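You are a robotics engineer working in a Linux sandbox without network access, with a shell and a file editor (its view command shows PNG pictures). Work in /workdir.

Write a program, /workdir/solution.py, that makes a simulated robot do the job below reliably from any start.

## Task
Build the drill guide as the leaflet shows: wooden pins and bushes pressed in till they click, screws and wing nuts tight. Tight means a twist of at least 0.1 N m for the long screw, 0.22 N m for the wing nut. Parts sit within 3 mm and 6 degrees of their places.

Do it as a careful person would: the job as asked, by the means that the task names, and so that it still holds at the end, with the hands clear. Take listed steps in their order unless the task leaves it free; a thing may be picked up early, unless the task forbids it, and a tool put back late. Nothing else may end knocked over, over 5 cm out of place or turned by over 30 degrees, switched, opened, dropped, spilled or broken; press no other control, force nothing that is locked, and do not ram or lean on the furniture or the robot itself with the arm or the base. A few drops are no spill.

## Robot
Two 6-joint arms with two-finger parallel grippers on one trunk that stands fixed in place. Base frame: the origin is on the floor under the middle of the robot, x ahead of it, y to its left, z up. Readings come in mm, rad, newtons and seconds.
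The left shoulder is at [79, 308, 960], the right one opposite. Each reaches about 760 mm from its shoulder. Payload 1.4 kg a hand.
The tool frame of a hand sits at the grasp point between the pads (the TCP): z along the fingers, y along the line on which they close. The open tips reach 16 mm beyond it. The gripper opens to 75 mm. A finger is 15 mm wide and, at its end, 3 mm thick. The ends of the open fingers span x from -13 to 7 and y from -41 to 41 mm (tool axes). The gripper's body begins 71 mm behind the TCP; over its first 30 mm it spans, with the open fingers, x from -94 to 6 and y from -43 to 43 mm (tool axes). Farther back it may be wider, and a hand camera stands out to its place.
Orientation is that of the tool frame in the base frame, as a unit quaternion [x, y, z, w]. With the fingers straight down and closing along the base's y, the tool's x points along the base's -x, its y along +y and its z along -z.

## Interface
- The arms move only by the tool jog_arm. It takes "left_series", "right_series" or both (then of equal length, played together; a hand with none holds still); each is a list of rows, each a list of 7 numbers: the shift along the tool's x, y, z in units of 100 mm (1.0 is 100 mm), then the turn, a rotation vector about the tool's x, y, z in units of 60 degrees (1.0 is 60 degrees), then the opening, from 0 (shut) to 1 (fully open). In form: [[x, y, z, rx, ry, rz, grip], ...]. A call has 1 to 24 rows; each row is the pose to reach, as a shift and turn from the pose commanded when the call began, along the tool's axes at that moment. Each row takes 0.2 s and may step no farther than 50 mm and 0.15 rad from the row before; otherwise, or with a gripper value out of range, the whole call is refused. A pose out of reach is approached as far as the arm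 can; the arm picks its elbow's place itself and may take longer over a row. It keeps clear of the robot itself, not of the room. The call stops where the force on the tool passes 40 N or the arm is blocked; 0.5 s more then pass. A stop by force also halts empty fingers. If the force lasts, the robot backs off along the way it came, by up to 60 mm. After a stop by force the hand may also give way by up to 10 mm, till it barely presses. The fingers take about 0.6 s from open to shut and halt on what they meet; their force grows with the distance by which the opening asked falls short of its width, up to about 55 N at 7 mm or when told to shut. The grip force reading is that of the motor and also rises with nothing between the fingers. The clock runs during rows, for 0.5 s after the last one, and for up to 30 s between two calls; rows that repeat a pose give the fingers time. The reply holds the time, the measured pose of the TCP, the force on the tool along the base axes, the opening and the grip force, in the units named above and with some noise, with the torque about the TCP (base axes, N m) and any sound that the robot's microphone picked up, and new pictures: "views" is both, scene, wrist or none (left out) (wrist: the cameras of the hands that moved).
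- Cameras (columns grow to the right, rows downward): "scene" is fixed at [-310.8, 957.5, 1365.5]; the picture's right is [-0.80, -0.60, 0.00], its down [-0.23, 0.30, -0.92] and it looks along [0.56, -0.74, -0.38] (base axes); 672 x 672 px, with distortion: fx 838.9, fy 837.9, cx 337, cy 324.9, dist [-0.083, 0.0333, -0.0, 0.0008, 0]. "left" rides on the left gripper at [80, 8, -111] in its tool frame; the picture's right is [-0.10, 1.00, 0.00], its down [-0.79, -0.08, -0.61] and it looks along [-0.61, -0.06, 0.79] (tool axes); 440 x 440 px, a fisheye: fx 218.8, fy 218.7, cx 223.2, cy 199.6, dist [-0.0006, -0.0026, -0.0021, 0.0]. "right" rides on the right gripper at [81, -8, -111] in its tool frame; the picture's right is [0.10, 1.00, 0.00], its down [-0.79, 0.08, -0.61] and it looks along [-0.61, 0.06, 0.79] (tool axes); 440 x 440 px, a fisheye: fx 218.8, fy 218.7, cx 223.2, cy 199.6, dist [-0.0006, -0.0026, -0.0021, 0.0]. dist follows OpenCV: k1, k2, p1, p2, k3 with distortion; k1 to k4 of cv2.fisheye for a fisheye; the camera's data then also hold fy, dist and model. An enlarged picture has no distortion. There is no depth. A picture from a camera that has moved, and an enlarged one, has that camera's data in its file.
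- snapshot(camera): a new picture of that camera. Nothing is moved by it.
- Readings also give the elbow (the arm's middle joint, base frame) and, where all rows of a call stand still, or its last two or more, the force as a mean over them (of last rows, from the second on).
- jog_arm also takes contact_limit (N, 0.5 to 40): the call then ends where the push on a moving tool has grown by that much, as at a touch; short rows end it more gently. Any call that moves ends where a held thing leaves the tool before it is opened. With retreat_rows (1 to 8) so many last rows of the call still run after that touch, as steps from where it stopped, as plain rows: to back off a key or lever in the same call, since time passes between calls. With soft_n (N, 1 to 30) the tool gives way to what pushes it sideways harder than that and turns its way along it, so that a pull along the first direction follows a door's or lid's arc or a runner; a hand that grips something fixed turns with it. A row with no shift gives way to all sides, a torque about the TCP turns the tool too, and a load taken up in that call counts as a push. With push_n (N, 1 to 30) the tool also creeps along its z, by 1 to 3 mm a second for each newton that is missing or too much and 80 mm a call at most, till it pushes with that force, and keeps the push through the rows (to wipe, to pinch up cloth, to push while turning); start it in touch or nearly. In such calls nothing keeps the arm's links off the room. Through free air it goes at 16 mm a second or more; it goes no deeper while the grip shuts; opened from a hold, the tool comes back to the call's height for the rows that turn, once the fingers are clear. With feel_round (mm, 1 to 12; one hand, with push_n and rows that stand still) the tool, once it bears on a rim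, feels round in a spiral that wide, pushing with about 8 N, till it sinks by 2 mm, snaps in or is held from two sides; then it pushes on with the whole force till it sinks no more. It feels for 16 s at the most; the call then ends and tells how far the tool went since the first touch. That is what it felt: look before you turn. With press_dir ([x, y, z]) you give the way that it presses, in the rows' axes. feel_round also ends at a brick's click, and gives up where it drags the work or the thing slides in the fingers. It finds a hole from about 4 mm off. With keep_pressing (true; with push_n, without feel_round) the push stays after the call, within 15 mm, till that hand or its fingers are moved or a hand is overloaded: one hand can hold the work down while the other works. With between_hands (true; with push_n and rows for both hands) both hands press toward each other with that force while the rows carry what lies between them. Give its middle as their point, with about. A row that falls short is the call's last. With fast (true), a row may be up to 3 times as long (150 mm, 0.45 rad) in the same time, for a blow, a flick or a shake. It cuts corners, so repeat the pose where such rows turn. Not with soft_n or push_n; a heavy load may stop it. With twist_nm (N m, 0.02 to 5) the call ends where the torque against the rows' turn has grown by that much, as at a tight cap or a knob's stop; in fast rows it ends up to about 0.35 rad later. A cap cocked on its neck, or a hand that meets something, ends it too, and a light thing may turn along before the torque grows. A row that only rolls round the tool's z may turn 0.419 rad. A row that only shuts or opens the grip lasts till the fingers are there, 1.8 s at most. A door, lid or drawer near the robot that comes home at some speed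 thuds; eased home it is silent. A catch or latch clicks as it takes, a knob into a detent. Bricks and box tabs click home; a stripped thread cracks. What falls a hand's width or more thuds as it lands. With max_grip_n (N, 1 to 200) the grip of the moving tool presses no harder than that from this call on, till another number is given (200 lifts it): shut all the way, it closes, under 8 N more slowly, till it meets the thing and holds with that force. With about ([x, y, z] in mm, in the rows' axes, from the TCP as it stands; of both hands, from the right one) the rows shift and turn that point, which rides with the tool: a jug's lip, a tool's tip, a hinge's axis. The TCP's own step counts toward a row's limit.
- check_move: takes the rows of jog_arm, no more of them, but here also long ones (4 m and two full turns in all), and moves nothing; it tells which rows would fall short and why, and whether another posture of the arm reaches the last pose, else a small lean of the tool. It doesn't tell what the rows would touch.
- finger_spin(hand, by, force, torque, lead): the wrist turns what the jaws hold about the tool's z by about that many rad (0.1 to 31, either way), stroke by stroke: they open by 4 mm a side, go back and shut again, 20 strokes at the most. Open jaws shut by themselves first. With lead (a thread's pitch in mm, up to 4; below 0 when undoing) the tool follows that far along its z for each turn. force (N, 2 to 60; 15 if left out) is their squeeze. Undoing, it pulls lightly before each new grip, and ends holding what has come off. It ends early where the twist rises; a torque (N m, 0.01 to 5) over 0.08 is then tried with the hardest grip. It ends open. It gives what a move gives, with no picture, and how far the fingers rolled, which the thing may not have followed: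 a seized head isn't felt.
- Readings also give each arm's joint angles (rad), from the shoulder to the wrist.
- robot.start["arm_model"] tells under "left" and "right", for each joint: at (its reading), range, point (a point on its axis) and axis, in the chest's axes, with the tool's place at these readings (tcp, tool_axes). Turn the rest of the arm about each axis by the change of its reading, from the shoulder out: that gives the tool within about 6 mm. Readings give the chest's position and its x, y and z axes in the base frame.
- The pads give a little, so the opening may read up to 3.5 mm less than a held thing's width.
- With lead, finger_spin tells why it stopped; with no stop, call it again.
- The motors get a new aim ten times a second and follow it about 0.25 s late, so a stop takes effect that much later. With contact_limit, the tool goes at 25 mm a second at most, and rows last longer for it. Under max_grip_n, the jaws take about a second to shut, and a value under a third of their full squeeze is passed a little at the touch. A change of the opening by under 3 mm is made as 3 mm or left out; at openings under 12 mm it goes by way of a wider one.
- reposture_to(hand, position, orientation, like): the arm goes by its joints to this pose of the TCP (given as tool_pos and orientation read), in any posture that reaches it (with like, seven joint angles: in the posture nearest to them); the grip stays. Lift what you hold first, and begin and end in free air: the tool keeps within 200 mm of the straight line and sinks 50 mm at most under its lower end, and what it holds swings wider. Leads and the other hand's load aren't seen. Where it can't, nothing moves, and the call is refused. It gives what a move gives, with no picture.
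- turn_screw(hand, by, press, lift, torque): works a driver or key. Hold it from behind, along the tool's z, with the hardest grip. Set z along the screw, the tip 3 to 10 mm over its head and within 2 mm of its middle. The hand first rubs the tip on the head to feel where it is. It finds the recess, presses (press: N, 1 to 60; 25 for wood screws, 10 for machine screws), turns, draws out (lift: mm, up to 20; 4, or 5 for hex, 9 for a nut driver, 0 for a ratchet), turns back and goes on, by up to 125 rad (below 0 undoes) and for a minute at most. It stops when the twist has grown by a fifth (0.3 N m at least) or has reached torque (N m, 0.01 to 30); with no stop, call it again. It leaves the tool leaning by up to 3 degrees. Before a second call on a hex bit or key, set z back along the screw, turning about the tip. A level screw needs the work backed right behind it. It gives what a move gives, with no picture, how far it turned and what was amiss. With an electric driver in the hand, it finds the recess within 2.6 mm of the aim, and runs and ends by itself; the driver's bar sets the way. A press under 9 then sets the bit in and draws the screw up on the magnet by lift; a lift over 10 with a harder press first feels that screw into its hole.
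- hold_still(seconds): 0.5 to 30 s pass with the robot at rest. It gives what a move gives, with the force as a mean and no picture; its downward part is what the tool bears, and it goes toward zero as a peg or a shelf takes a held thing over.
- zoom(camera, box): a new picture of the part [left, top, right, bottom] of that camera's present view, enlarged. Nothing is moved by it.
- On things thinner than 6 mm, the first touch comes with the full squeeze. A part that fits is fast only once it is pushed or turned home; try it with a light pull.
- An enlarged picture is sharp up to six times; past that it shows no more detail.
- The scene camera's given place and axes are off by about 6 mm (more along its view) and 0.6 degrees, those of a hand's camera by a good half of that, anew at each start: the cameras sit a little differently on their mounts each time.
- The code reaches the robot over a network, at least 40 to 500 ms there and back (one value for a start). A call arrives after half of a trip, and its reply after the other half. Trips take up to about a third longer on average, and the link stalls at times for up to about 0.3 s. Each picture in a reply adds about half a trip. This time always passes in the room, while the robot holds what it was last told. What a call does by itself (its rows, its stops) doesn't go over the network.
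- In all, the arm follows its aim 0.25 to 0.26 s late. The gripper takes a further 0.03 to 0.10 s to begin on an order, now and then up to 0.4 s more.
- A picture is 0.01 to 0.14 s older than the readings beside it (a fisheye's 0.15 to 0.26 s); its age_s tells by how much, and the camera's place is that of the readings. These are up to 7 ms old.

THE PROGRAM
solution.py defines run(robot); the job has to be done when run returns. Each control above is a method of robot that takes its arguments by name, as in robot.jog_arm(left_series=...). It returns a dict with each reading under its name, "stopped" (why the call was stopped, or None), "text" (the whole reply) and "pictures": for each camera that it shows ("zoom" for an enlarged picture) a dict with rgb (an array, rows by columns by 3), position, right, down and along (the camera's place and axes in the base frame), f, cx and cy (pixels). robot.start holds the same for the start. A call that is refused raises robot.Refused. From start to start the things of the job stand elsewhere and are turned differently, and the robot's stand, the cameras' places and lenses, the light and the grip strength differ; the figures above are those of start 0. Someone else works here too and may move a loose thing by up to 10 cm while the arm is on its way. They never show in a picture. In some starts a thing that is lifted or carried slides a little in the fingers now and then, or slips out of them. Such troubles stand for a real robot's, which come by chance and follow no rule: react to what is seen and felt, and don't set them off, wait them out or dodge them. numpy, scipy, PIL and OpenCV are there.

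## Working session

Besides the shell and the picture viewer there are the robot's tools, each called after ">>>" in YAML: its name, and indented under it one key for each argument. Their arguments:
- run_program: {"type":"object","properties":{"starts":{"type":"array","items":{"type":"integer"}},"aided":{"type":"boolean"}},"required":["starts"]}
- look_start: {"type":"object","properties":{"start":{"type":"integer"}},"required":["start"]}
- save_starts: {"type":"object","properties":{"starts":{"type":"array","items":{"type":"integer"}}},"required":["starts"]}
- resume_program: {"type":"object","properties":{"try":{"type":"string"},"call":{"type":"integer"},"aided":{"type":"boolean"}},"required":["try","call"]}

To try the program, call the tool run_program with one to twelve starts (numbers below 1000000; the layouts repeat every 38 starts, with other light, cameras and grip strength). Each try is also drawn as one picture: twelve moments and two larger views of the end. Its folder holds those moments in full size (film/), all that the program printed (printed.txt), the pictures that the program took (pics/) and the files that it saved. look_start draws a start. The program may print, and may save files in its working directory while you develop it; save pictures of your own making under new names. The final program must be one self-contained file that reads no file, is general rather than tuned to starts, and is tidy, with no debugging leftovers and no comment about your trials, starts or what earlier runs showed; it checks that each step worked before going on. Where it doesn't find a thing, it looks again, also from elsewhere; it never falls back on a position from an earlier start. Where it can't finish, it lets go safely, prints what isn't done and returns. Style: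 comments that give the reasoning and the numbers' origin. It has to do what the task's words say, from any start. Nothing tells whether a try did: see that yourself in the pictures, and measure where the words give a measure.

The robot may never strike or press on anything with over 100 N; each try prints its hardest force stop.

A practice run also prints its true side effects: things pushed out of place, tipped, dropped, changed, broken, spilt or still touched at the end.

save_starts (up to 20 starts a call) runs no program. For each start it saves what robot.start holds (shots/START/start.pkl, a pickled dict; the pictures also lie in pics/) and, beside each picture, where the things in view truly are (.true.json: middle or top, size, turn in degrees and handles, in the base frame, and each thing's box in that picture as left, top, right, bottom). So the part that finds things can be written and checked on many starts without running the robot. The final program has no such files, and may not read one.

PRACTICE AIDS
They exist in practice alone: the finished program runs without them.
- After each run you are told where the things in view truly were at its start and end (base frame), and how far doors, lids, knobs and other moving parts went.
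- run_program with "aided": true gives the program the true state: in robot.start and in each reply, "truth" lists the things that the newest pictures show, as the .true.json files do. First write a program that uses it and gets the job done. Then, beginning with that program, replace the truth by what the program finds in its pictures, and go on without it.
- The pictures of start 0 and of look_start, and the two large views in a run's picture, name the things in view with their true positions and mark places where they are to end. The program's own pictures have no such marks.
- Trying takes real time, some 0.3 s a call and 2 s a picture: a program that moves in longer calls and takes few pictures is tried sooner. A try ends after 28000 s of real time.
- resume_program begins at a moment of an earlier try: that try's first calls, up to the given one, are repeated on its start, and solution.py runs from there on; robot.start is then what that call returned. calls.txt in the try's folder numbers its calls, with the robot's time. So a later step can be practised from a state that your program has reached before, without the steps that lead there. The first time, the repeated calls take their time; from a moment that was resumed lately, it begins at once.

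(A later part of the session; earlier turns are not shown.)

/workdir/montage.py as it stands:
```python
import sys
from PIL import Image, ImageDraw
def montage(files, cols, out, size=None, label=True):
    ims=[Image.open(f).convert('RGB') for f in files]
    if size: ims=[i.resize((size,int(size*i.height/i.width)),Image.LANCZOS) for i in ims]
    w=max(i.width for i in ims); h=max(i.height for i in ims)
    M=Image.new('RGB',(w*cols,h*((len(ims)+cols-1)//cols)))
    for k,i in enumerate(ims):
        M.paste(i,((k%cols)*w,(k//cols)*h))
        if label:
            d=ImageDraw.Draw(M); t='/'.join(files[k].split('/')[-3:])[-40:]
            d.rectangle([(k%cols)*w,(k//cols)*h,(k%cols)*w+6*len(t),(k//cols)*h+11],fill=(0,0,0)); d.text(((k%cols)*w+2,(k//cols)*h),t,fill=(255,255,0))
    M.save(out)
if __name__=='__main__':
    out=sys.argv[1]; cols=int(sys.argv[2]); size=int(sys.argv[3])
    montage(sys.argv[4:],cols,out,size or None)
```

View /workdir/pics/leaf.png

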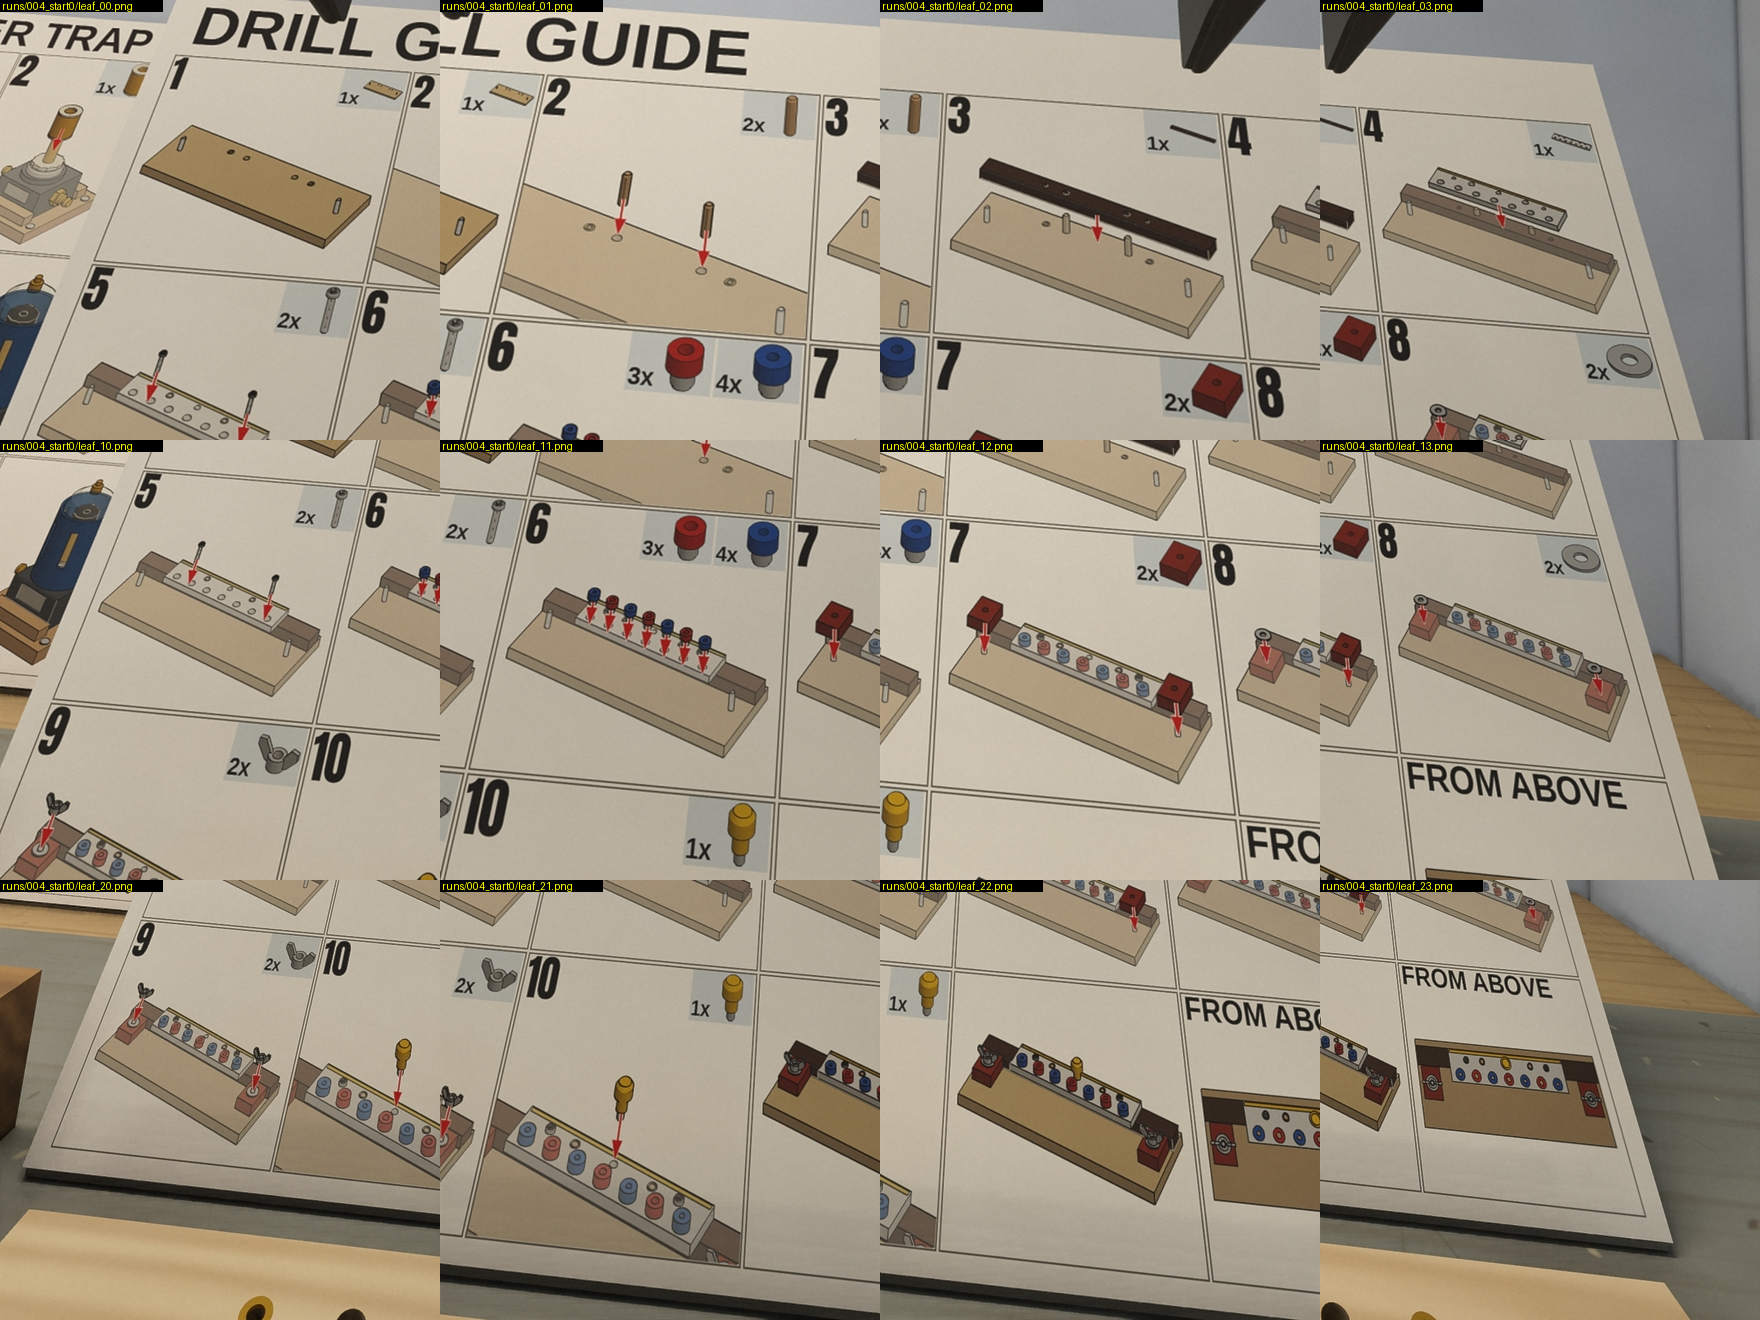

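```bash
cd /workdir; python3 montage.py pics/m1.png 4 480 shots/{0,1,2,3,4,5,6,7,8,9,10,11}/pics/000_scene.png; python3 - <<'EOF'
import json
for s in range(20):
    seen={}
    for c in ['scene','right','left']:
        for t in json.load(open(f'shots/{s}/pics/000_{c}.true.json'))['things']:
            seen[(t['name'],tuple(t['centre']))]=t
    print('== start',s)
    for k in sorted(seen):
        t=seen[k]; print('   ',t['name'],[int(v) for v in t['centre']],[int(v) for v in t['size']],t['yaw'],t['tilt'], end=';')
    print()
EOF
```

```text
== start 0
    blue drill bush [341, 180, 752] [18, 18, 21] -114.0 0;    blue drill bush [352, 36, 752] [18, 18, 21] -68.0 0;    blue drill bush [454, 331, 752] [18, 18, 21] -91.0 0;    blue drill bush [599, 211, 752] [18, 18, 21] -165.0 0;    bush plate [385, -112, 748] [228, 50, 12] -90.0 0;    guide fence [455, -112, 752] [360, 30, 20] -90.0 0;    index pin [348, 77, 762] [20, 20, 41] 179.0 0;    locating pin [525, 288, 764] [10, 10, 44] -90.0 0;    long screw [329, 219, 744] [11, 11, 42] 108.0 90;    red drill bush [368, 247, 752] [18, 18, 21] -107.0 0;    red drill bush [500, 321, 752] [18, 18, 21] 64.0 0;    red drill bush [598, 149, 752] [18, 18, 21] 95.0 0;    stop block [357, -311, 752] [36, 49, 20] -12.0 0;    stop block [573, -484, 752] [36, 49, 20] -83.0 0;    wide washer [475, -422, 753] [24, 24, 2] -90.0 0;    wide washer [475, -362, 753] [24, 24, 2] -90.0 0;
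== start 1
    blue drill bush [230, 162, 752] [18, 18, 21] 78.0 0;    blue drill bush [235, 220, 752] [18, 18, 21] -147.0 0;    blue drill bush [237, 305, 752] [18, 18, 21] 131.0 0;    blue drill bush [332, 207, 753] [18, 18, 21] -84.0 45;    bush plate [285, -112, 748] [228, 50, 12] -90.0 0;    guide fence [355, -112, 752] [360, 30, 20] -90.0 0;    index pin [286, 70, 762] [20, 20, 41] 119.0 0;    locating pin [425, 288, 764] [10, 10, 44] -90.0 0;    long screw [260, 34, 746] [11, 11, 42] -19.0 85;    red drill bush [265, 158, 752] [18, 18, 21] 107.0 0;    red drill bush [379, 158, 752] [18, 18, 21] 106.0 0;    red drill bush [465, 236, 752] [18, 18, 21] 31.0 0;    stop block [256, -367, 752] [36, 49, 20] 109.0 0;    stop block [263, -304, 752] [36, 49, 20] 74.0 0;    wide washer [375, -422, 753] [24, 24, 2] -90.0 0;    wide washer [375, -362, 753] [24, 24, 2] -90.0 0;
== start 2
    blue drill bush [449, 37, 752] [18, 18, 21] -139.0 0;    blue drill bush [539, 60, 752] [18, 18, 21] 95.0 0;    blue drill bush [583, 125, 753] [18, 18, 21] 86.0 1;    blue drill bush [661, 329, 738] [18, 18, 21] -72.0 74;    bush plate [485, -162, 748] [228, 50, 12] -90.0 0;    guide fence [555, -162, 752] [360, 30, 20] -90.0 0;    index pin [452, 80, 762] [20, 20, 41] -33.0 0;    locating pin [625, 238, 764] [10, 10, 44] -90.0 0;    long screw [469, 255, 746] [11, 11, 42] 15.0 85;    red drill bush [430, -13, 752] [18, 18, 21] 45.0 0;    red drill bush [430, 234, 752] [18, 18, 21] 130.0 0;    red drill bush [518, 22, 752] [18, 18, 21] 177.0 0;    stop block [523, -387, 752] [36, 49, 20] -165.0 0;    stop block [541, -546, 752] [36, 49, 20] -94.0 0;    wide washer [575, -472, 753] [24, 24, 2] -90.0 0;    wide washer [575, -412, 753] [24, 24, 2] -90.0 0;
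== start 3
    blue drill bush [352, 393, 752] [18, 18, 21] -114.0 0;    blue drill bush [366, 332, 752] [18, 18, 21] -34.0 0;    blue drill bush [384, 445, 741] [18, 18, 21] -77.0 5;    blue drill bush [573, 387, 752] [18, 18, 21] -48.0 0;    bush plate [385, -12, 748] [228, 50, 12] -90.0 0;    guide fence [449, -36, 752] [360, 30, 20] 92.0 0;    index pin [353, 220, 762] [20, 20, 41] -94.0 0;    locating pin [525, 388, 764] [10, 10, 44] -90.0 0;    long screw [567, 272, 746] [11, 11, 42] 174.0 85;    red drill bush [332, 99, 752] [18, 18, 21] -138.0 0;    red drill bush [447, 179, 752] [18, 18, 21] 77.0 0;    red drill bush [589, 236, 752] [18, 18, 21] 49.0 0;    stop block [363, -418, 752] [36, 49, 20] -135.0 0;    stop block [408, -252, 752] [36, 49, 20] -101.0 0;    wide washer [475, -322, 753] [24, 24, 2] -90.0 0;    wide washer [475, -262, 753] [24, 24, 2] -90.0 0;
== start 4
    blue drill bush [253, 183, 752] [18, 18, 21] 10.0 0;    blue drill bush [258, 126, 752] [18, 18, 21] -31.0 0;    blue drill bush [261, 261, 752] [18, 18, 21] -64.0 0;    blue drill bush [440, 383, 752] [18, 18, 21] -49.0 0;    bush plate [290, -39, 748] [228, 50, 12] 87.0 0;    guide fence [355, -62, 752] [360, 30, 20] -90.0 0;    index pin [368, 383, 762] [20, 20, 41] 88.0 0;    locating pin [425, 338, 764] [10, 10, 44] -90.0 0;    long screw [306, 101, 746] [11, 11, 42] -28.0 85;    red drill bush [297, 375, 752] [18, 18, 21] 128.0 0;    red drill bush [464, 157, 752] [18, 18, 21] 36.0 0;    red drill bush [487, 235, 752] [18, 18, 21] -156.0 0;    stop block [307, -391, 752] [36, 49, 20] -55.0 0;    stop block [407, -480, 752] [36, 49, 20] 116.0 0;    wide washer [375, -372, 753] [24, 24, 2] -90.0 0;    wide washer [375, -312, 753] [24, 24, 2] -90.0 0;
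== start 5
    blue drill bush [333, 160, 752] [18, 18, 21] -135.0 0;    blue drill bush [343, 382, 752] [18, 18, 21] -141.0 0;    blue drill bush [391, 124, 752] [18, 18, 21] 58.0 0;    blue drill bush [433, 383, 753] [18, 18, 21] -90.0 42;    bush plate [362, -96, 748] [228, 50, 12] -88.0 0;    guide fence [455, -12, 752] [360, 30, 20] -90.0 0;    index pin [383, 57, 762] [20, 20, 41] 120.0 0;    locating pin [525, 388, 764] [10, 10, 44] -90.0 0;    long screw [589, 357, 746] [11, 11, 42] 101.0 85;    red drill bush [341, 250, 752] [18, 18, 21] -69.0 0;    red drill bush [443, 474, 740] [18, 18, 21] -59.0 180;    red drill bush [559, 265, 752] [18, 18, 21] -53.0 0;    stop block [367, -295, 752] [36, 49, 20] 148.0 0;    stop block [410, -371, 752] [36, 49, 20] 136.0 0;    wide washer [475, -322, 753] [24, 24, 2] -90.0 0;    wide washer [475, -262, 753] [24, 24, 2] -90.0 0;
== start 6
    blue drill bush [248, 175, 752] [18, 18, 21] 89.0 0;    blue drill bush [343, 330, 752] [18, 18, 21] 123.0 0;    blue drill bush [364, 140, 752] [18, 18, 21] 17.0 0;    blue drill bush [481, 136, 752] [18, 18, 21] -47.0 0;    bush plate [255, -93, 748] [228, 50, 12] -90.0 0;    guide fence [371, -139, 752] [360, 30, 20] 92.0 0;    index pin [263, 214, 750] [20, 20, 41] 92.0 76;    locating pin [425, 288, 764] [10, 10, 44] -90.0 0;    long screw [496, 326, 746] [11, 11, 42] 87.0 85;    red drill bush [231, 347, 741] [18, 18, 21] -75.0 0;    red drill bush [243, 292, 752] [18, 18, 21] -33.0 0;    red drill bush [322, 114, 752] [18, 18, 21] -156.0 0;    stop block [262, -534, 752] [36, 49, 20] 56.0 0;    stop block [438, -378, 752] [36, 49, 20] 41.0 0;    wide washer [375, -422, 753] [24, 24, 2] -90.0 0;    wide washer [375, -362, 753] [24, 24, 2] -90.0 0;
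== start 7
    blue drill bush [374, 154, 752] [18, 18, 21] 89.0 0;    blue drill bush [380, 17, 752] [18, 18, 21] -76.0 0;    blue drill bush [416, 81, 752] [18, 18, 21] 119.0 0;    blue drill bush [590, 179, 752] [18, 18, 21] 130.0 0;    bush plate [373, -232, 748] [228, 50, 12] -77.0 0;    guide fence [455, -162, 752] [360, 30, 20] -90.0 0;    index pin [493, 150, 762] [20, 20, 41] -107.0 0;    locating pin [525, 238, 764] [10, 10, 44] -90.0 0;    long screw [385, 56, 746] [11, 11, 42] 24.0 85;    red drill bush [331, 123, 752] [18, 18, 21] -141.0 0;    red drill bush [414, -29, 752] [18, 18, 21] 25.0 0;    red drill bush [619, 47, 752] [18, 18, 21] 179.0 0;    stop block [398, -577, 752] [36, 49, 20] 132.0 0;    stop block [524, -549, 752] [36, 49, 20] -130.0 0;    wide washer [475, -472, 753] [24, 24, 2] -90.0 0;    wide washer [475, -412, 753] [24, 24, 2] -90.0 0;
== start 8
    blue drill bush [407, 144, 752] [18, 18, 21] -163.0 0;    blue drill bush [453, 178, 752] [18, 18, 21] 75.0 0;    blue drill bush [579, 230, 752] [18, 18, 21] -58.0 0;    blue drill bush [598, 365, 752] [18, 18, 21] 50.0 0;    bush plate [385, -62, 748] [228, 50, 12] -90.0 0;    guide fence [455, -62, 752] [360, 30, 20] -90.0 0;    index pin [559, 339, 762] [20, 20, 41] -134.0 0;    locating pin [525, 338, 764] [10, 10, 44] -90.0 0;    long screw [345, 219, 746] [11, 11, 42] 160.0 85;    red drill bush [360, 121, 752] [18, 18, 21] -108.0 0;    red drill bush [365, 177, 752] [18, 18, 21] 148.0 0;    red drill bush [484, 383, 752] [18, 18, 21] -19.0 0;    stop block [407, -230, 752] [36, 49, 20] 6.0 0;    stop block [543, -352, 752] [36, 49, 20] -175.0 0;    wide washer [475, -372, 753] [24, 24, 2] -90.0 0;    wide washer [475, -312, 753] [24, 24, 2] -90.0 0;
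== start 9
    blue drill bush [330, -50, 752] [18, 18, 21] -88.0 0;    blue drill bush [334, -15, 752] [18, 18, 21] -7.0 0;    blue drill bush [337, 196, 752] [18, 18, 21] 121.0 0;    blue drill bush [377, -21, 752] [18, 18, 21] 109.0 0;    bush plate [385, -162, 748] [228, 50, 12] -90.0 0;    guide fence [455, -162, 752] [360, 30, 20] -90.0 0;    index pin [580, 258, 762] [20, 20, 41] 155.0 0;    locating pin [525, 238, 764] [10, 10, 44] -90.0 0;    long screw [566, 193, 746] [11, 11, 42] 99.0 85;    red drill bush [340, 64, 752] [18, 18, 21] -58.0 0;    red drill bush [573, 141, 752] [18, 18, 21] -131.0 0;    red drill bush [597, 195, 752] [18, 18, 21] -86.0 0;    stop block [364, -406, 752] [36, 49, 20] 34.0 0;    stop block [482, -529, 752] [36, 49, 20] -177.0 0;    wide washer [475, -472, 753] [24, 24, 2] -90.0 0;    wide washer [475, -412, 753] [24, 24, 2] -90.0 0;
== start 10
    blue drill bush [280, 251, 752] [18, 18, 21] 30.0 0;    blue drill bush [289, 5, 752] [18, 18, 21] 27.0 0;    blue drill bush [506, 125, 752] [18, 18, 21] -43.0 0;    blue drill bush [521, 55, 752] [18, 18, 21] -140.0 0;    bush plate [335, -162, 748] [228, 50, 12] -90.0 0;    guide fence [405, -162, 752] [360, 30, 20] -90.0 0;    index pin [421, 252, 762] [20, 20, 41] 31.0 0;    locating pin [475, 238, 764] [10, 10, 44] -90.0 0;    long screw [536, 176, 746] [11, 11, 42] 102.0 85;    red drill bush [313, 91, 752] [18, 18, 21] 79.0 0;    red drill bush [323, 133, 750] [18, 18, 21] -75.0 72;    red drill bush [412, 48, 752] [18, 18, 21] 16.0 0;    stop block [350, -383, 752] [36, 49, 20] 123.0 0;    stop block [385, -563, 752] [36, 49, 20] -154.0 0;    wide washer [425, -472, 753] [24, 24, 2] -90.0 0;    wide washer [425, -412, 753] [24, 24, 2] -90.0 0;
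== start 11
    blue drill bush [287, 179, 752] [18, 18, 21] -95.0 0;    blue drill bush [294, 434, 752] [18, 18, 21] -155.0 0;    blue drill bush [362, 445, 741] [18, 18, 21] -11.0 5;    blue drill bush [516, 354, 752] [18, 18, 21] 163.0 0;    bush plate [335, -12, 748] [228, 50, 12] -90.0 0;    guide fence [417, -27, 752] [360, 30, 20] 88.0 0;    index pin [435, 202, 762] [20, 20, 41] -47.0 0;    locating pin [475, 388, 764] [10, 10, 44] -90.0 0;    long screw [585, 204, 746] [11, 11, 42] 61.0 85;    red drill bush [286, 301, 752] [18, 18, 21] -16.0 0;    red drill bush [373, 160, 752] [18, 18, 21] 18.0 0;    red drill bush [415, 245, 752] [18, 18, 21] -78.0 0;    stop block [292, -269, 752] [36, 49, 20] -174.0 0;    stop block [358, -431, 752] [36, 49, 20] 18.0 0;    wide washer [425, -322, 753] [24, 24, 2] -90.0 0;    wide washer [425, -262, 753] [24, 24, 2] -90.0 0;
== start 12
    blue drill bush [419, 182, 752] [18, 18, 21] 119.0 0;    blue drill bush [429, 437, 752] [18, 18, 21] 52.0 0;    blue drill bush [447, 139, 752] [18, 18, 21] -135.0 0;    blue drill bush [616, 400, 752] [18, 18, 21] 110.0 0;    bush plate [435, -12, 748] [228, 50, 12] -90.0 0;    guide fence [505, -12, 752] [360, 30, 20] -90.0 0;    index pin [413, 317, 762] [20, 20, 41] -99.0 0;    locating pin [575, 388, 764] [10, 10, 44] -90.0 0;    long screw [417, 371, 746] [11, 11, 42] 82.0 85;    red drill bush [380, 121, 752] [18, 18, 21] 46.0 0;    red drill bush [517, 417, 752] [18, 18, 21] -165.0 0;    red drill bush [533, 234, 752] [18, 18, 21] 34.0 0;    stop block [584, -389, 752] [36, 49, 20] 7.0 0;    stop block [606, -267, 752] [36, 49, 20] -106.0 0;    wide washer [525, -322, 753] [24, 24, 2] -90.0 0;    wide washer [525, -262, 753] [24, 24, 2] -90.0 0;
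== start 13
    blue drill bush [432, 343, 752] [18, 18, 21] 126.0 0;    blue drill bush [441, 154, 752] [18, 18, 21] 117.0 0;    blue drill bush [502, 430, 752] [18, 18, 21] -27.0 0;    blue drill bush [533, 340, 753] [18, 18, 21] -111.0 43;    bush plate [485, -12, 748] [228, 50, 12] -90.0 0;    guide fence [555, -12, 752] [360, 30, 20] -90.0 0;    index pin [451, 301, 762] [20, 20, 41] -125.0 0;    locating pin [625, 388, 764] [10, 10, 44] -90.0 0;    long screw [689, 347, 746] [11, 11, 42] -20.0 85;    red drill bush [484, 220, 752] [18, 18, 21] 158.0 0;    red drill bush [550, 251, 752] [18, 18, 21] 155.0 0;    red drill bush [654, 382, 752] [18, 18, 21] 76.0 0;    stop block [506, -260, 752] [36, 49, 20] -24.0 0;    stop block [637, -374, 752] [36, 49, 20] 11.0 0;    wide washer [575, -322, 753] [24, 24, 2] -90.0 0;    wide washer [575, -262, 753] [24, 24, 2] -90.0 0;
== start 14
    blue drill bush [397, 191, 752] [18, 18, 21] -81.0 0;    blue drill bush [414, 234, 752] [18, 18, 21] -4.0 0;    blue drill bush [557, 374, 740] [18, 18, 21] -34.0 180;    blue drill bush [633, 232, 752] [18, 18, 21] 67.0 0;    bush plate [435, -112, 748] [228, 50, 12] -90.0 0;    guide fence [505, -112, 752] [360, 30, 20] -90.0 0;    index pin [617, 325, 762] [20, 20, 41] 160.0 0;    locating pin [575, 288, 764] [10, 10, 44] -90.0 0;    long screw [385, 25, 746] [11, 11, 42] -167.0 84;    red drill bush [416, 59, 752] [18, 18, 21] 12.0 0;    red drill bush [418, 148, 752] [18, 18, 21] -56.0 0;    red drill bush [465, 98, 752] [18, 18, 21] 79.0 0;    stop block [417, -286, 752] [36, 49, 20] -83.0 0;    stop block [631, -414, 752] [36, 49, 20] 116.0 0;    wide washer [525, -422, 753] [24, 24, 2] -90.0 0;    wide washer [525, -362, 753] [24, 24, 2] -90.0 0;
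== start 15
    blue drill bush [263, 269, 752] [18, 18, 21] 65.0 0;    blue drill bush [285, 184, 752] [18, 18, 21] -93.0 0;    blue drill bush [345, 199, 752] [18, 18, 21] 94.0 0;    blue drill bush [487, 318, 752] [18, 18, 21] -57.0 0;    bush plate [273, -30, 748] [228, 50, 12] 94.0 0;    guide fence [355, -62, 752] [360, 30, 20] -90.0 0;    index pin [498, 268, 762] [20, 20, 41] 178.0 0;    locating pin [425, 338, 764] [10, 10, 44] -90.0 0;    long screw [276, 378, 746] [11, 11, 42] 134.0 85;    red drill bush [323, 385, 752] [18, 18, 21] -17.0 0;    red drill bush [412, 370, 752] [18, 18, 21] 123.0 0;    red drill bush [471, 212, 752] [18, 18, 21] 66.0 0;    stop block [264, -307, 752] [36, 49, 20] 116.0 0;    stop block [506, -340, 752] [36, 49, 20] 98.0 0;    wide washer [375, -372, 753] [24, 24, 2] -90.0 0;    wide washer [375, -312, 753] [24, 24, 2] -90.0 0;
== start 16
    blue drill bush [413, 272, 752] [18, 18, 21] 85.0 0;    blue drill bush [471, 352, 740] [18, 18, 21] 63.0 0;    blue drill bush [493, 158, 752] [18, 18, 21] -38.0 0;    blue drill bush [630, 194, 752] [18, 18, 21] 105.0 0;    bush plate [435, -112, 748] [228, 50, 12] -90.0 0;    guide fence [505, -112, 752] [360, 30, 20] -90.0 0;    index pin [395, 126, 762] [20, 20, 41] 76.0 0;    locating pin [575, 288, 764] [10, 10, 44] -90.0 0;    long screw [404, 188, 746] [11, 11, 42] 29.0 85;    red drill bush [445, 50, 752] [18, 18, 21] -112.0 0;    red drill bush [519, 313, 752] [18, 18, 21] 138.0 0;    red drill bush [540, 105, 752] [18, 18, 21] 122.0 0;    stop block [441, -277, 752] [36, 49, 20] -149.0 0;    stop block [551, -507, 752] [36, 49, 20] -161.0 0;    wide washer [525, -422, 753] [24, 24, 2] -90.0 0;    wide washer [525, -362, 753] [24, 24, 2] -90.0 0;
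== start 17
    blue drill bush [308, 319, 752] [18, 18, 21] 53.0 0;    blue drill bush [323, 427, 740] [18, 18, 21] -83.0 180;    blue drill bush [375, 375, 752] [18, 18, 21] 151.0 0;    blue drill bush [533, 176, 752] [18, 18, 21] 79.0 0;    bush plate [335, -62, 748] [228, 50, 12] -90.0 0;    guide fence [405, -62, 752] [360, 30, 20] -90.0 0;    index pin [375, 308, 759] [20, 20, 41] 18.0 43;    locating pin [475, 338, 764] [10, 10, 44] -90.0 0;    long screw [286, 272, 746] [11, 11, 42] 14.0 85;    red drill bush [284, 202, 752] [18, 18, 21] -23.0 0;    red drill bush [357, 180, 752] [18, 18, 21] 21.0 0;    red drill bush [439, 358, 752] [18, 18, 21] -96.0 0;    stop block [331, -472, 752] [36, 49, 20] -6.0 0;    stop block [333, -276, 752] [36, 49, 20] 18.0 0;    wide washer [425, -372, 753] [24, 24, 2] -90.0 0;    wide washer [425, -312, 753] [24, 24, 2] -90.0 0;
== start 18
    blue drill bush [390, 192, 752] [18, 18, 21] 109.0 0;    blue drill bush [399, 291, 752] [18, 18, 21] -148.0 0;    blue drill bush [598, 447, 741] [18, 18, 21] -19.0 2;    blue drill bush [617, 221, 752] [18, 18, 21] 34.0 0;    bush plate [420, 17, 748] [228, 50, 12] -93.0 0;    guide fence [505, -12, 752] [360, 30, 20] -90.0 0;    index pin [475, 279, 759] [20, 20, 41] -166.0 43;    locating pin [575, 388, 764] [10, 10, 44] -90.0 0;    long screw [499, 450, 741] [11, 11, 42] 55.0 105;    red drill bush [396, 432, 752] [18, 18, 21] -116.0 0;    red drill bush [498, 234, 752] [18, 18, 21] -78.0 0;    red drill bush [533, 400, 752] [18, 18, 21] 163.0 0;    stop block [465, -232, 752] [36, 49, 20] 98.0 0;    stop block [470, -307, 752] [36, 49, 20] -25.0 0;    wide washer [525, -322, 753] [24, 24, 2] -90.0 0;    wide washer [525, -262, 753] [24, 24, 2] -90.0 0;
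== start 19
    blue drill bush [248, 335, 752] [18, 18, 21] 6.0 0;    blue drill bush [249, 138, 752] [18, 18, 21] -104.0 0;    blue drill bush [344, 206, 752] [18, 18, 21] 30.0 0;    blue drill bush [432, 451, 740] [18, 18, 21] 143.0 0;    bush plate [254, -203, 748] [228, 50, 12] 88.0 0;    guide fence [355, -12, 752] [360, 30, 20] -90.0 0;    index pin [284, 325, 762] [20, 20, 41] 98.0 0;    locating pin [425, 388, 764] [10, 10, 44] -90.0 0;    long screw [236, 258, 746] [11, 11, 42] 28.0 85;    red drill bush [240, 399, 752] [18, 18, 21] -38.0 0;    red drill bush [245, 184, 752] [18, 18, 21] -117.0 0;    red drill bush [382, 213, 752] [18, 18, 21] -47.0 0;    stop block [405, -390, 752] [36, 49, 20] 21.0 0;    stop block [485, -408, 752] [36, 49, 20] 44.0 0;    wide washer [375, -322, 753] [24, 24, 2] -90.0 0;    wide washer [375, -262, 753] [24, 24, 2] -90.0 0;
```

View /workdir/pics/m1.png

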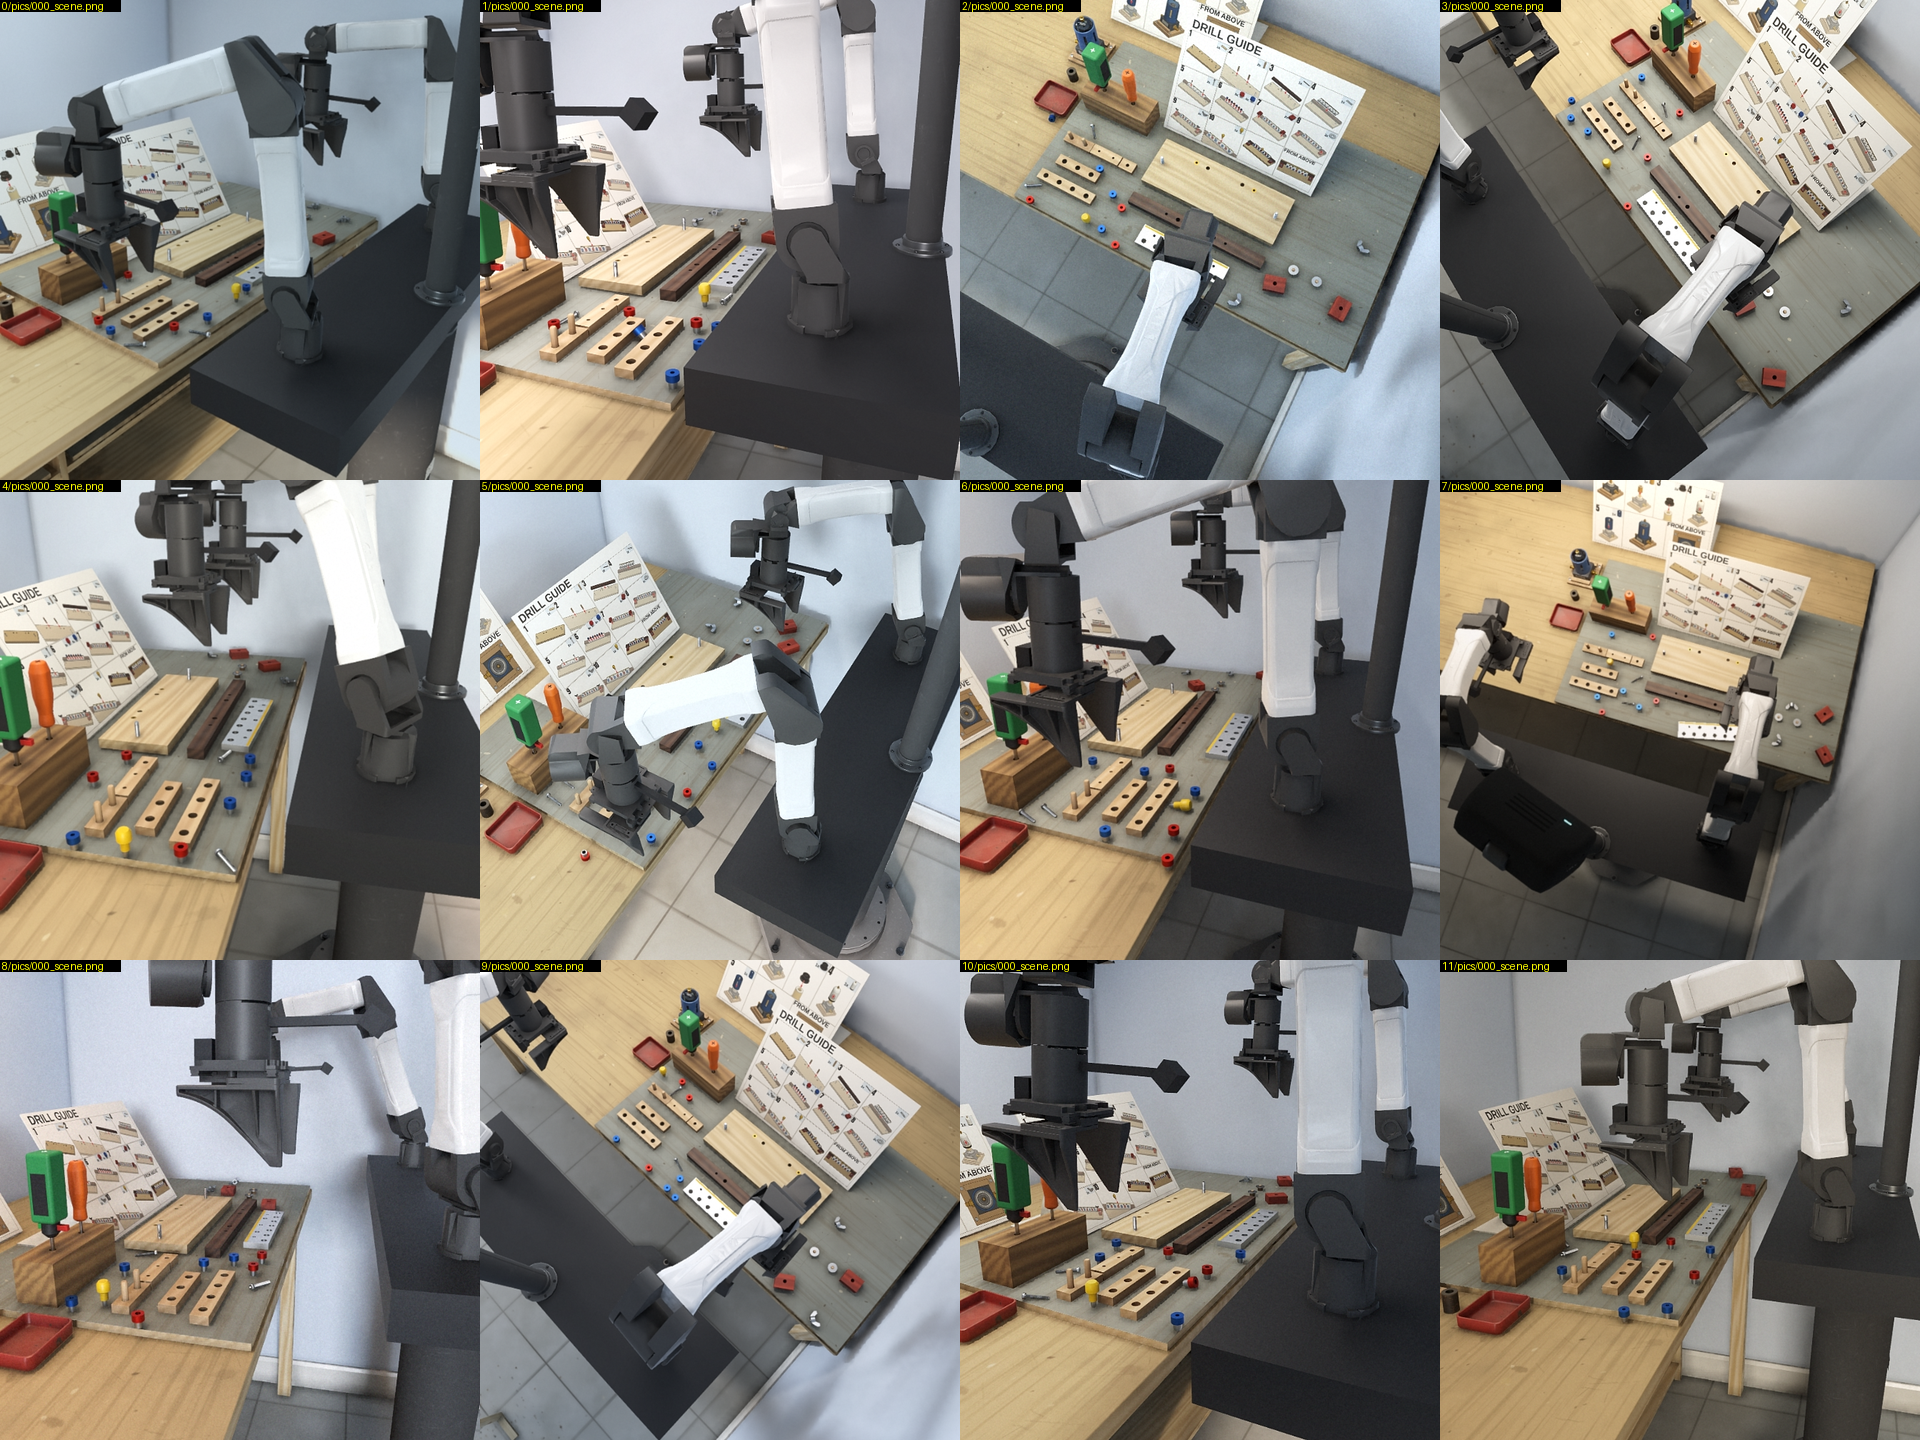

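```bash
cd /workdir; mkdir -p dev; cat > dev/lib0.py <<'EOF'
import numpy as np, pickle, os
from scipy.spatial.transform import Rotation as Rot
from PIL import Image
DOWN = Rot.from_quat([0,1,0,0])
def ori(yaw=0,pitch=0,roll=0):
    return Rot.from_euler('z', yaw, degrees=True)*Rot.from_euler('y', -pitch, degrees=True)*Rot.from_euler('x', roll, degrees=True)*DOWN
def project(cam, P):
    P=np.atleast_2d(P)-cam['position']
    x=P@cam['right']; y=P@cam['down']; z=P@cam['along']
    if cam.get('model')=='fisheye':
        r=np.hypot(x,y); t=np.arctan2(r,z); k=cam['dist']
        td=t*(1+k[0]*t**2+k[1]*t**4+k[2]*t**6+k[3]*t**8)
        s=td/np.maximum(r,1e-9)
        return np.c_[cam['cx']+cam['f']*x*s, cam['cy']+cam['fy']*y*s]
    x=x/z;y=y/z
    if 'dist' in cam:
        k=cam['dist']; r2=x*x+y*y; s=1+k[0]*r2+k[1]*r2**2
        x,y=x*s+2*k[2]*x*y+k[3]*(r2+2*x*x), y*s+k[2]*(r2+2*y*y)+2*k[3]*x*y
    return np.c_[cam['cx']+cam['f']*x, cam['cy']+cam.get('fy',cam['f'])*y]
class Bot:
    def __init__(s, robot):
        s.r=robot; s.last=robot.start; s.grip={h:min(1,robot.start[h+'_gripper_width']/75) for h in('left','right')}; s.n=0
    def pose(s,h):
        return np.array(s.last[h+'_tool_pos']), Rot.from_quat(s.last[h+'_orientation'])
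    def jog(s,h,dp=(0,0,0),dR=None,grip=None,n=None,step=30,**kw):
        p,R=s.pose(h); dR=dR or Rot.identity()
        t=R.inv().apply(dp); rv=R.inv().apply(dR.as_rotvec())
        if grip is not None: s.grip[h]=grip
        n=n or int(max(1,np.ceil(np.linalg.norm(t)/step),np.ceil(np.linalg.norm(rv)/.12)))
        rows=[[*map(float,t*(i+1)/n/100),*map(float,rv*(i+1)/n/np.radians(60)),float(s.grip[h])] for i in range(n)]
        s.last=s.r.jog_arm(**{h+'_series':rows},**kw)
        return s.last
    def go(s,h,p,R=None,**kw):
        p0,R0=s.pose(h)
        return s.jog(h,np.array(p)-p0,None if R is None else R*R0.inv(),**kw)
    def snap(s,h,name=None):
        r=s.r.snapshot(camera=h); s.keep(r,h,name); return r['pictures'][h]
    def zoom(s,h,box,name=None):
        r=s.r.zoom(camera=h,box=[float(b) for b in box]); s.keep(r,'zoom',name); return r['pictures']['zoom']
    def keep(s,r,h,name):
        if name:
            Image.fromarray(r['pictures'][h]['rgb']).save(name+'.png')
            pickle.dump(dict(pic=r['pictures'][h],read={k:v for k,v in s.last.items() if k not in('pictures','text')},truth=r.get('truth')),open(name+'.pkl','wb'))
EOF
cat > solution.py <<'EOF'
import sys; sys.path.insert(0,'/workdir/dev')
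from lib0 import *
def run(robot):
    b=Bot(robot)
    print(robot.start['truth'])
    for i,(h,p) in enumerate([('right',[560,-112,900]),('right',[640,-112,900]),('right',[470,-112,880]),('right',[550,-400,900]),('left',[500,250,900]),('left',[620,250,920])]):
        b.go(h,p,ori()); b.go(h,p,ori())
        print(b.last['text'])
        b.snap(h,f'v{i}')
        b.zoom(h,[60,10,230,180],f'v{i}a')
        b.zoom(h,[215,10,385,180],f'v{i}b')
        b.zoom(h,[140,20,300,180],f'v{i}c')
        if i==3: b.go(h,[400,-400,1000])
EOF
```

```text
(no output)
```

>>> run_program:
  starts: [0]
  aided: true

```text
start 0: the program ran to its end; ended at 27 s after 37 calls; force stops 0; side effects: none; picture: runs/005_start0/film.png
truly, at the start (base frame, mm): guide fence middle [455.0, -112.0, 752.0], turned -90.0 degrees; bush plate middle [385.0, -112.0, 748.0], turned -90.0 degrees; stop block middle [357.0, -311.0, 752.0], turned -12.0 degrees; wide washer middle [475.0, -362.0, 753.0], turned -90.0 degrees; stop block middle [573.0, -484.0, 752.0], turned -83.0 degrees; wide washer middle [475.0, -422.0, 753.0], turned -90.0 degrees; index pin middle [348.0, 77.0, 762.0], turned 179.0 degrees; blue drill bush middle [454.0, 331.0, 752.0], turned -91.0 degrees; red drill bush middle [500.0, 321.0, 752.0], turned 64.0 degrees; blue drill bush middle [352.0, 36.0, 752.0], turned -68.0 degrees; red drill bush middle [598.0, 149.0, 752.0], turned 95.0 degrees; blue drill bush middle [599.0, 211.0, 752.0], turned -165.0 degrees; red drill bush middle [368.0, 247.0, 752.0], turned -107.0 degrees; blue drill bush middle [341.0, 180.0, 752.0], turned -114.0 degrees; locating pin middle [525.0, 288.0, 764.0], turned -90.0 degrees; long screw middle [329.0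, 219.0, 744.0], turned 108.0 degrees
truly, at the end (base frame, mm): guide fence middle [455.0, -112.0, 752.0], turned -90.0 degrees; bush plate middle [385.0, -112.0, 748.0], turned -90.0 degrees; stop block middle [357.0, -311.0, 752.0], turned -12.0 degrees; wide washer middle [475.0, -362.0, 753.0], turned -90.0 degrees; stop block middle [573.0, -484.0, 752.0], turned -83.0 degrees; wide washer middle [475.0, -422.0, 753.0], turned -90.0 degrees; index pin middle [348.0, 77.0, 762.0], turned 179.0 degrees; blue drill bush middle [454.0, 331.0, 752.0], turned -91.0 degrees; red drill bush middle [500.0, 321.0, 752.0], turned 64.0 degrees; blue drill bush middle [352.0, 36.0, 752.0], turned -68.0 degrees; red drill bush middle [598.0, 149.0, 752.0], turned 95.0 degrees; blue drill bush middle [599.0, 211.0, 752.0], turned -165.0 degrees; red drill bush middle [368.0, 247.0, 752.0], turned -107.0 degrees; blue drill bush middle [341.0, 180.0, 752.0], turned -114.0 degrees; locating pin middle [525.0, 288.0, 764.0], turned -90.0 degrees; long screw middle [329.0, 219.0, 744.0], turned 108.0 degrees
ft_gripper_width: 75.0
left_grasp_force: 0.0
left_joint angles: [-0.387, 0.098, 0.0, 1.789, 1.25, 1.585, -0.386]
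left_elbow: [102.9, 317.1, 1222.9]
right_tool_pos: [520.0, -301.1, 893.5]
right_orientation: [0.003, 1.0, -0.004, 0.004]
right_contact_force: [-4.5, -0.5, -0.8]
right_ft_torque: [-0.01, 0.0, -0.04]
right_gripper_width: 75.0
right_grasp_force: 0.1
right_joint angles: [0.0, 1.105, 0.0, 0.483, 1.545, 1.58, 0.005]
right_elbow: [316.0, -300.2, 1079.0]
right hand out of reach, approached as far as the arm can: row 1 (row 1: joint 4 at its end (1 is at the shoulder); short by 19.0 mm and 0.0 rad)
right joints allow a turn about the tool's z of: [2.094, -2.094]
chest position: [-0.0, -0.2, 960.0]
chest axes: [[1.0, 0.0, 0.0], [0.0, 1.0, 0.0], [0.0, 0.0, 1.0]]
time: 22.1
left_tool_pos: [501.0, 250.2, 901.3]
left_orientation: [0.001, 1.0, 0.0, 0.003]
left_contact_force: [-0.3, -0.4, 0.8]
left_ft_torque: [0.08, 0.01, -0.02]
left_gripper_width: 75.0
left_grasp_force: 0.0
left_joint angles: [0.103, 0.958, 0.0, 0.735, 1.445, 1.571, 0.101]
left_elbow: [295.0, 276.1, 1112.1]
right_tool_pos: [401.6, -403.3, 994.7]
right_orientation: [0.003, 1.0, -0.006, 0.003]
right_contact_force: [1.9, 0.1, 1.5]
right_ft_torque: [-0.08, 0.01, -0.03]
right_gripper_width: 75.0
right_grasp_force: 0.0
right_joint angles: [-0.258, 0.51, 0.0, 1.122, 1.499, 1.581, -0.253]
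right_elbow: [204.0, -338.0, 1190.0]
left joints allow a turn about the tool's z of: [2.269, -1.92]
chest position: [-0.0, -0.2, 960.0]
chest axes: [[1.0, 0.0, 0.0], [0.0, 1.0, 0.0], [0.0, 0.0, 1.0]]
time: 25.5
left_tool_pos: [512.8, 249.4, 898.9]
left_orientation: [0.0, 1.0, 0.0, 0.004]
left_contact_force: [4.2, 0.0, 0.7]
left_ft_torque: [0.0, 0.04, 0.02]
left_gripper_width: 75.0
left_grasp_force: 0.1
left_joint angles: [0.101, 1.063, 0.0, 0.543, 1.529, 1.571, 0.101]
left_elbow: [308.8, 275.0, 1087.9]
left hand out of reach, approached as far as the arm can: row 1 (row 1: joint 4 at its end (1 is at the shoulder); short by 27.0 mm and 0.0 rad)
right_tool_pos: [401.6, -403.3, 994.7]
right_orientation: [0.003, 1.0, -0.006, 0.003]
right_contact_force: [1.9, -1.5, 0.0]
right_ft_torque: [-0.11, -0.02, -0.02]
right_gripper_width: 75.0
right_grasp_force: 0.0
right_joint angles: [-0.258, 0.51, 0.0, 1.124, 1.499, 1.581, -0.253]
right_elbow: [204.0, -338.0, 1190.0]
left joints allow a turn about the tool's z of: [2.094, -1.92]
chest position: [-0.0, -0.2, 960.0]
chest axes: [[1.0, 0.0, 0.0], [0.0, 1.0, 0.0], [0.0, 0.0, 1.0]]
```

```bash
cd /workdir; python3 montage.py pics/m1.png 4 0 runs/005_start0/v{0,3,4}{,a,c,b}.png; head -c 1500 runs/005_start0/printed.txt; cat runs/005_start0/calls.txt | head -20
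```

```text
[{'name': 'guide fence', 'centre': [455.0, -112.0, 752.0], 'size': [360.0, 30.0, 20.0], 'yaw': -90.0, 'tilt': 0, 'foot_top_z': [742.0, 762.0]}, {'name': 'bush plate', 'centre': [385.0, -112.0, 748.0], 'size': [228.0, 50.0, 12.0], 'yaw': -90.0, 'tilt': 0, 'foot_top_z': [742.0, 754.0]}, {'name': 'stop block', 'centre': [357.0, -311.0, 752.0], 'size': [36.0, 49.0, 20.0], 'yaw': -12.0, 'tilt': 0, 'foot_top_z': [742.0, 762.0]}, {'name': 'wide washer', 'centre': [475.0, -362.0, 753.0], 'size': [24.0, 24.0, 2.0], 'yaw': -90.0, 'tilt': 0, 'foot_top_z': [752.0, 754.0]}, {'name': 'stop block', 'centre': [573.0, -484.0, 752.0], 'size': [36.0, 49.0, 20.0], 'yaw': -83.0, 'tilt': 0, 'foot_top_z': [742.0, 762.0]}, {'name': 'wide washer', 'centre': [475.0, -422.0, 753.0], 'size': [24.0, 24.0, 2.0], 'yaw': -90.0, 'tilt': 0, 'foot_top_z': [752.0, 754.0]}, {'name': 'index pin', 'centre': [348.0, 77.0, 762.0], 'size': [20.0, 20.0, 41.0], 'yaw': 179.0, 'tilt': 0, 'foot_top_z': [742.0, 783.0]}, {'name': 'blue drill bush', 'centre': [454.0, 331.0, 752.0], 'size': [18.0, 18.0, 21.0], 'yaw': -91.0, 'tilt': 0, 'foot_top_z': [742.0, 763.0]}, {'name': 'red drill bush', 'centre': [500.0, 321.0, 752.0], 'size': [18.0, 18.0, 21.0], 'yaw': 64.0, 'tilt': 0, 'foot_top_z': [742.0, 763.0]}, {'name': 'blue drill bush', 'centre': [352.0, 36.0, 752.0], 'size': [18.0, 18.0, 21.0], 'yaw': -68.0, 'tilt': 0, 'foot_top_z': [742.0, 763.0]}, {'name': 'red drill bush', 'centre': [598.0, 149.0, 752.0], 'size': [18.0, 18.0,1 2.0 s jog_arm
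2 2.9 s jog_arm
3 3.1 s snapshot
4 3.5 s zoom
5 3.9 s zoom
6 4.2 s zoom
7 5.3 s jog_arm
8 6.2 s jog_arm
9 6.4 s snapshot
10 6.7 s zoom
11 7.1 s zoom
12 7.5 s zoom
13 9.0 s jog_arm
14 9.9 s jog_arm
15 10.1 s snapshot
16 10.4 s zoom
17 10.9 s zoom
18 11.2 s zoom
19 13.7 s jog_arm
20 14.6 s jog_arm
```

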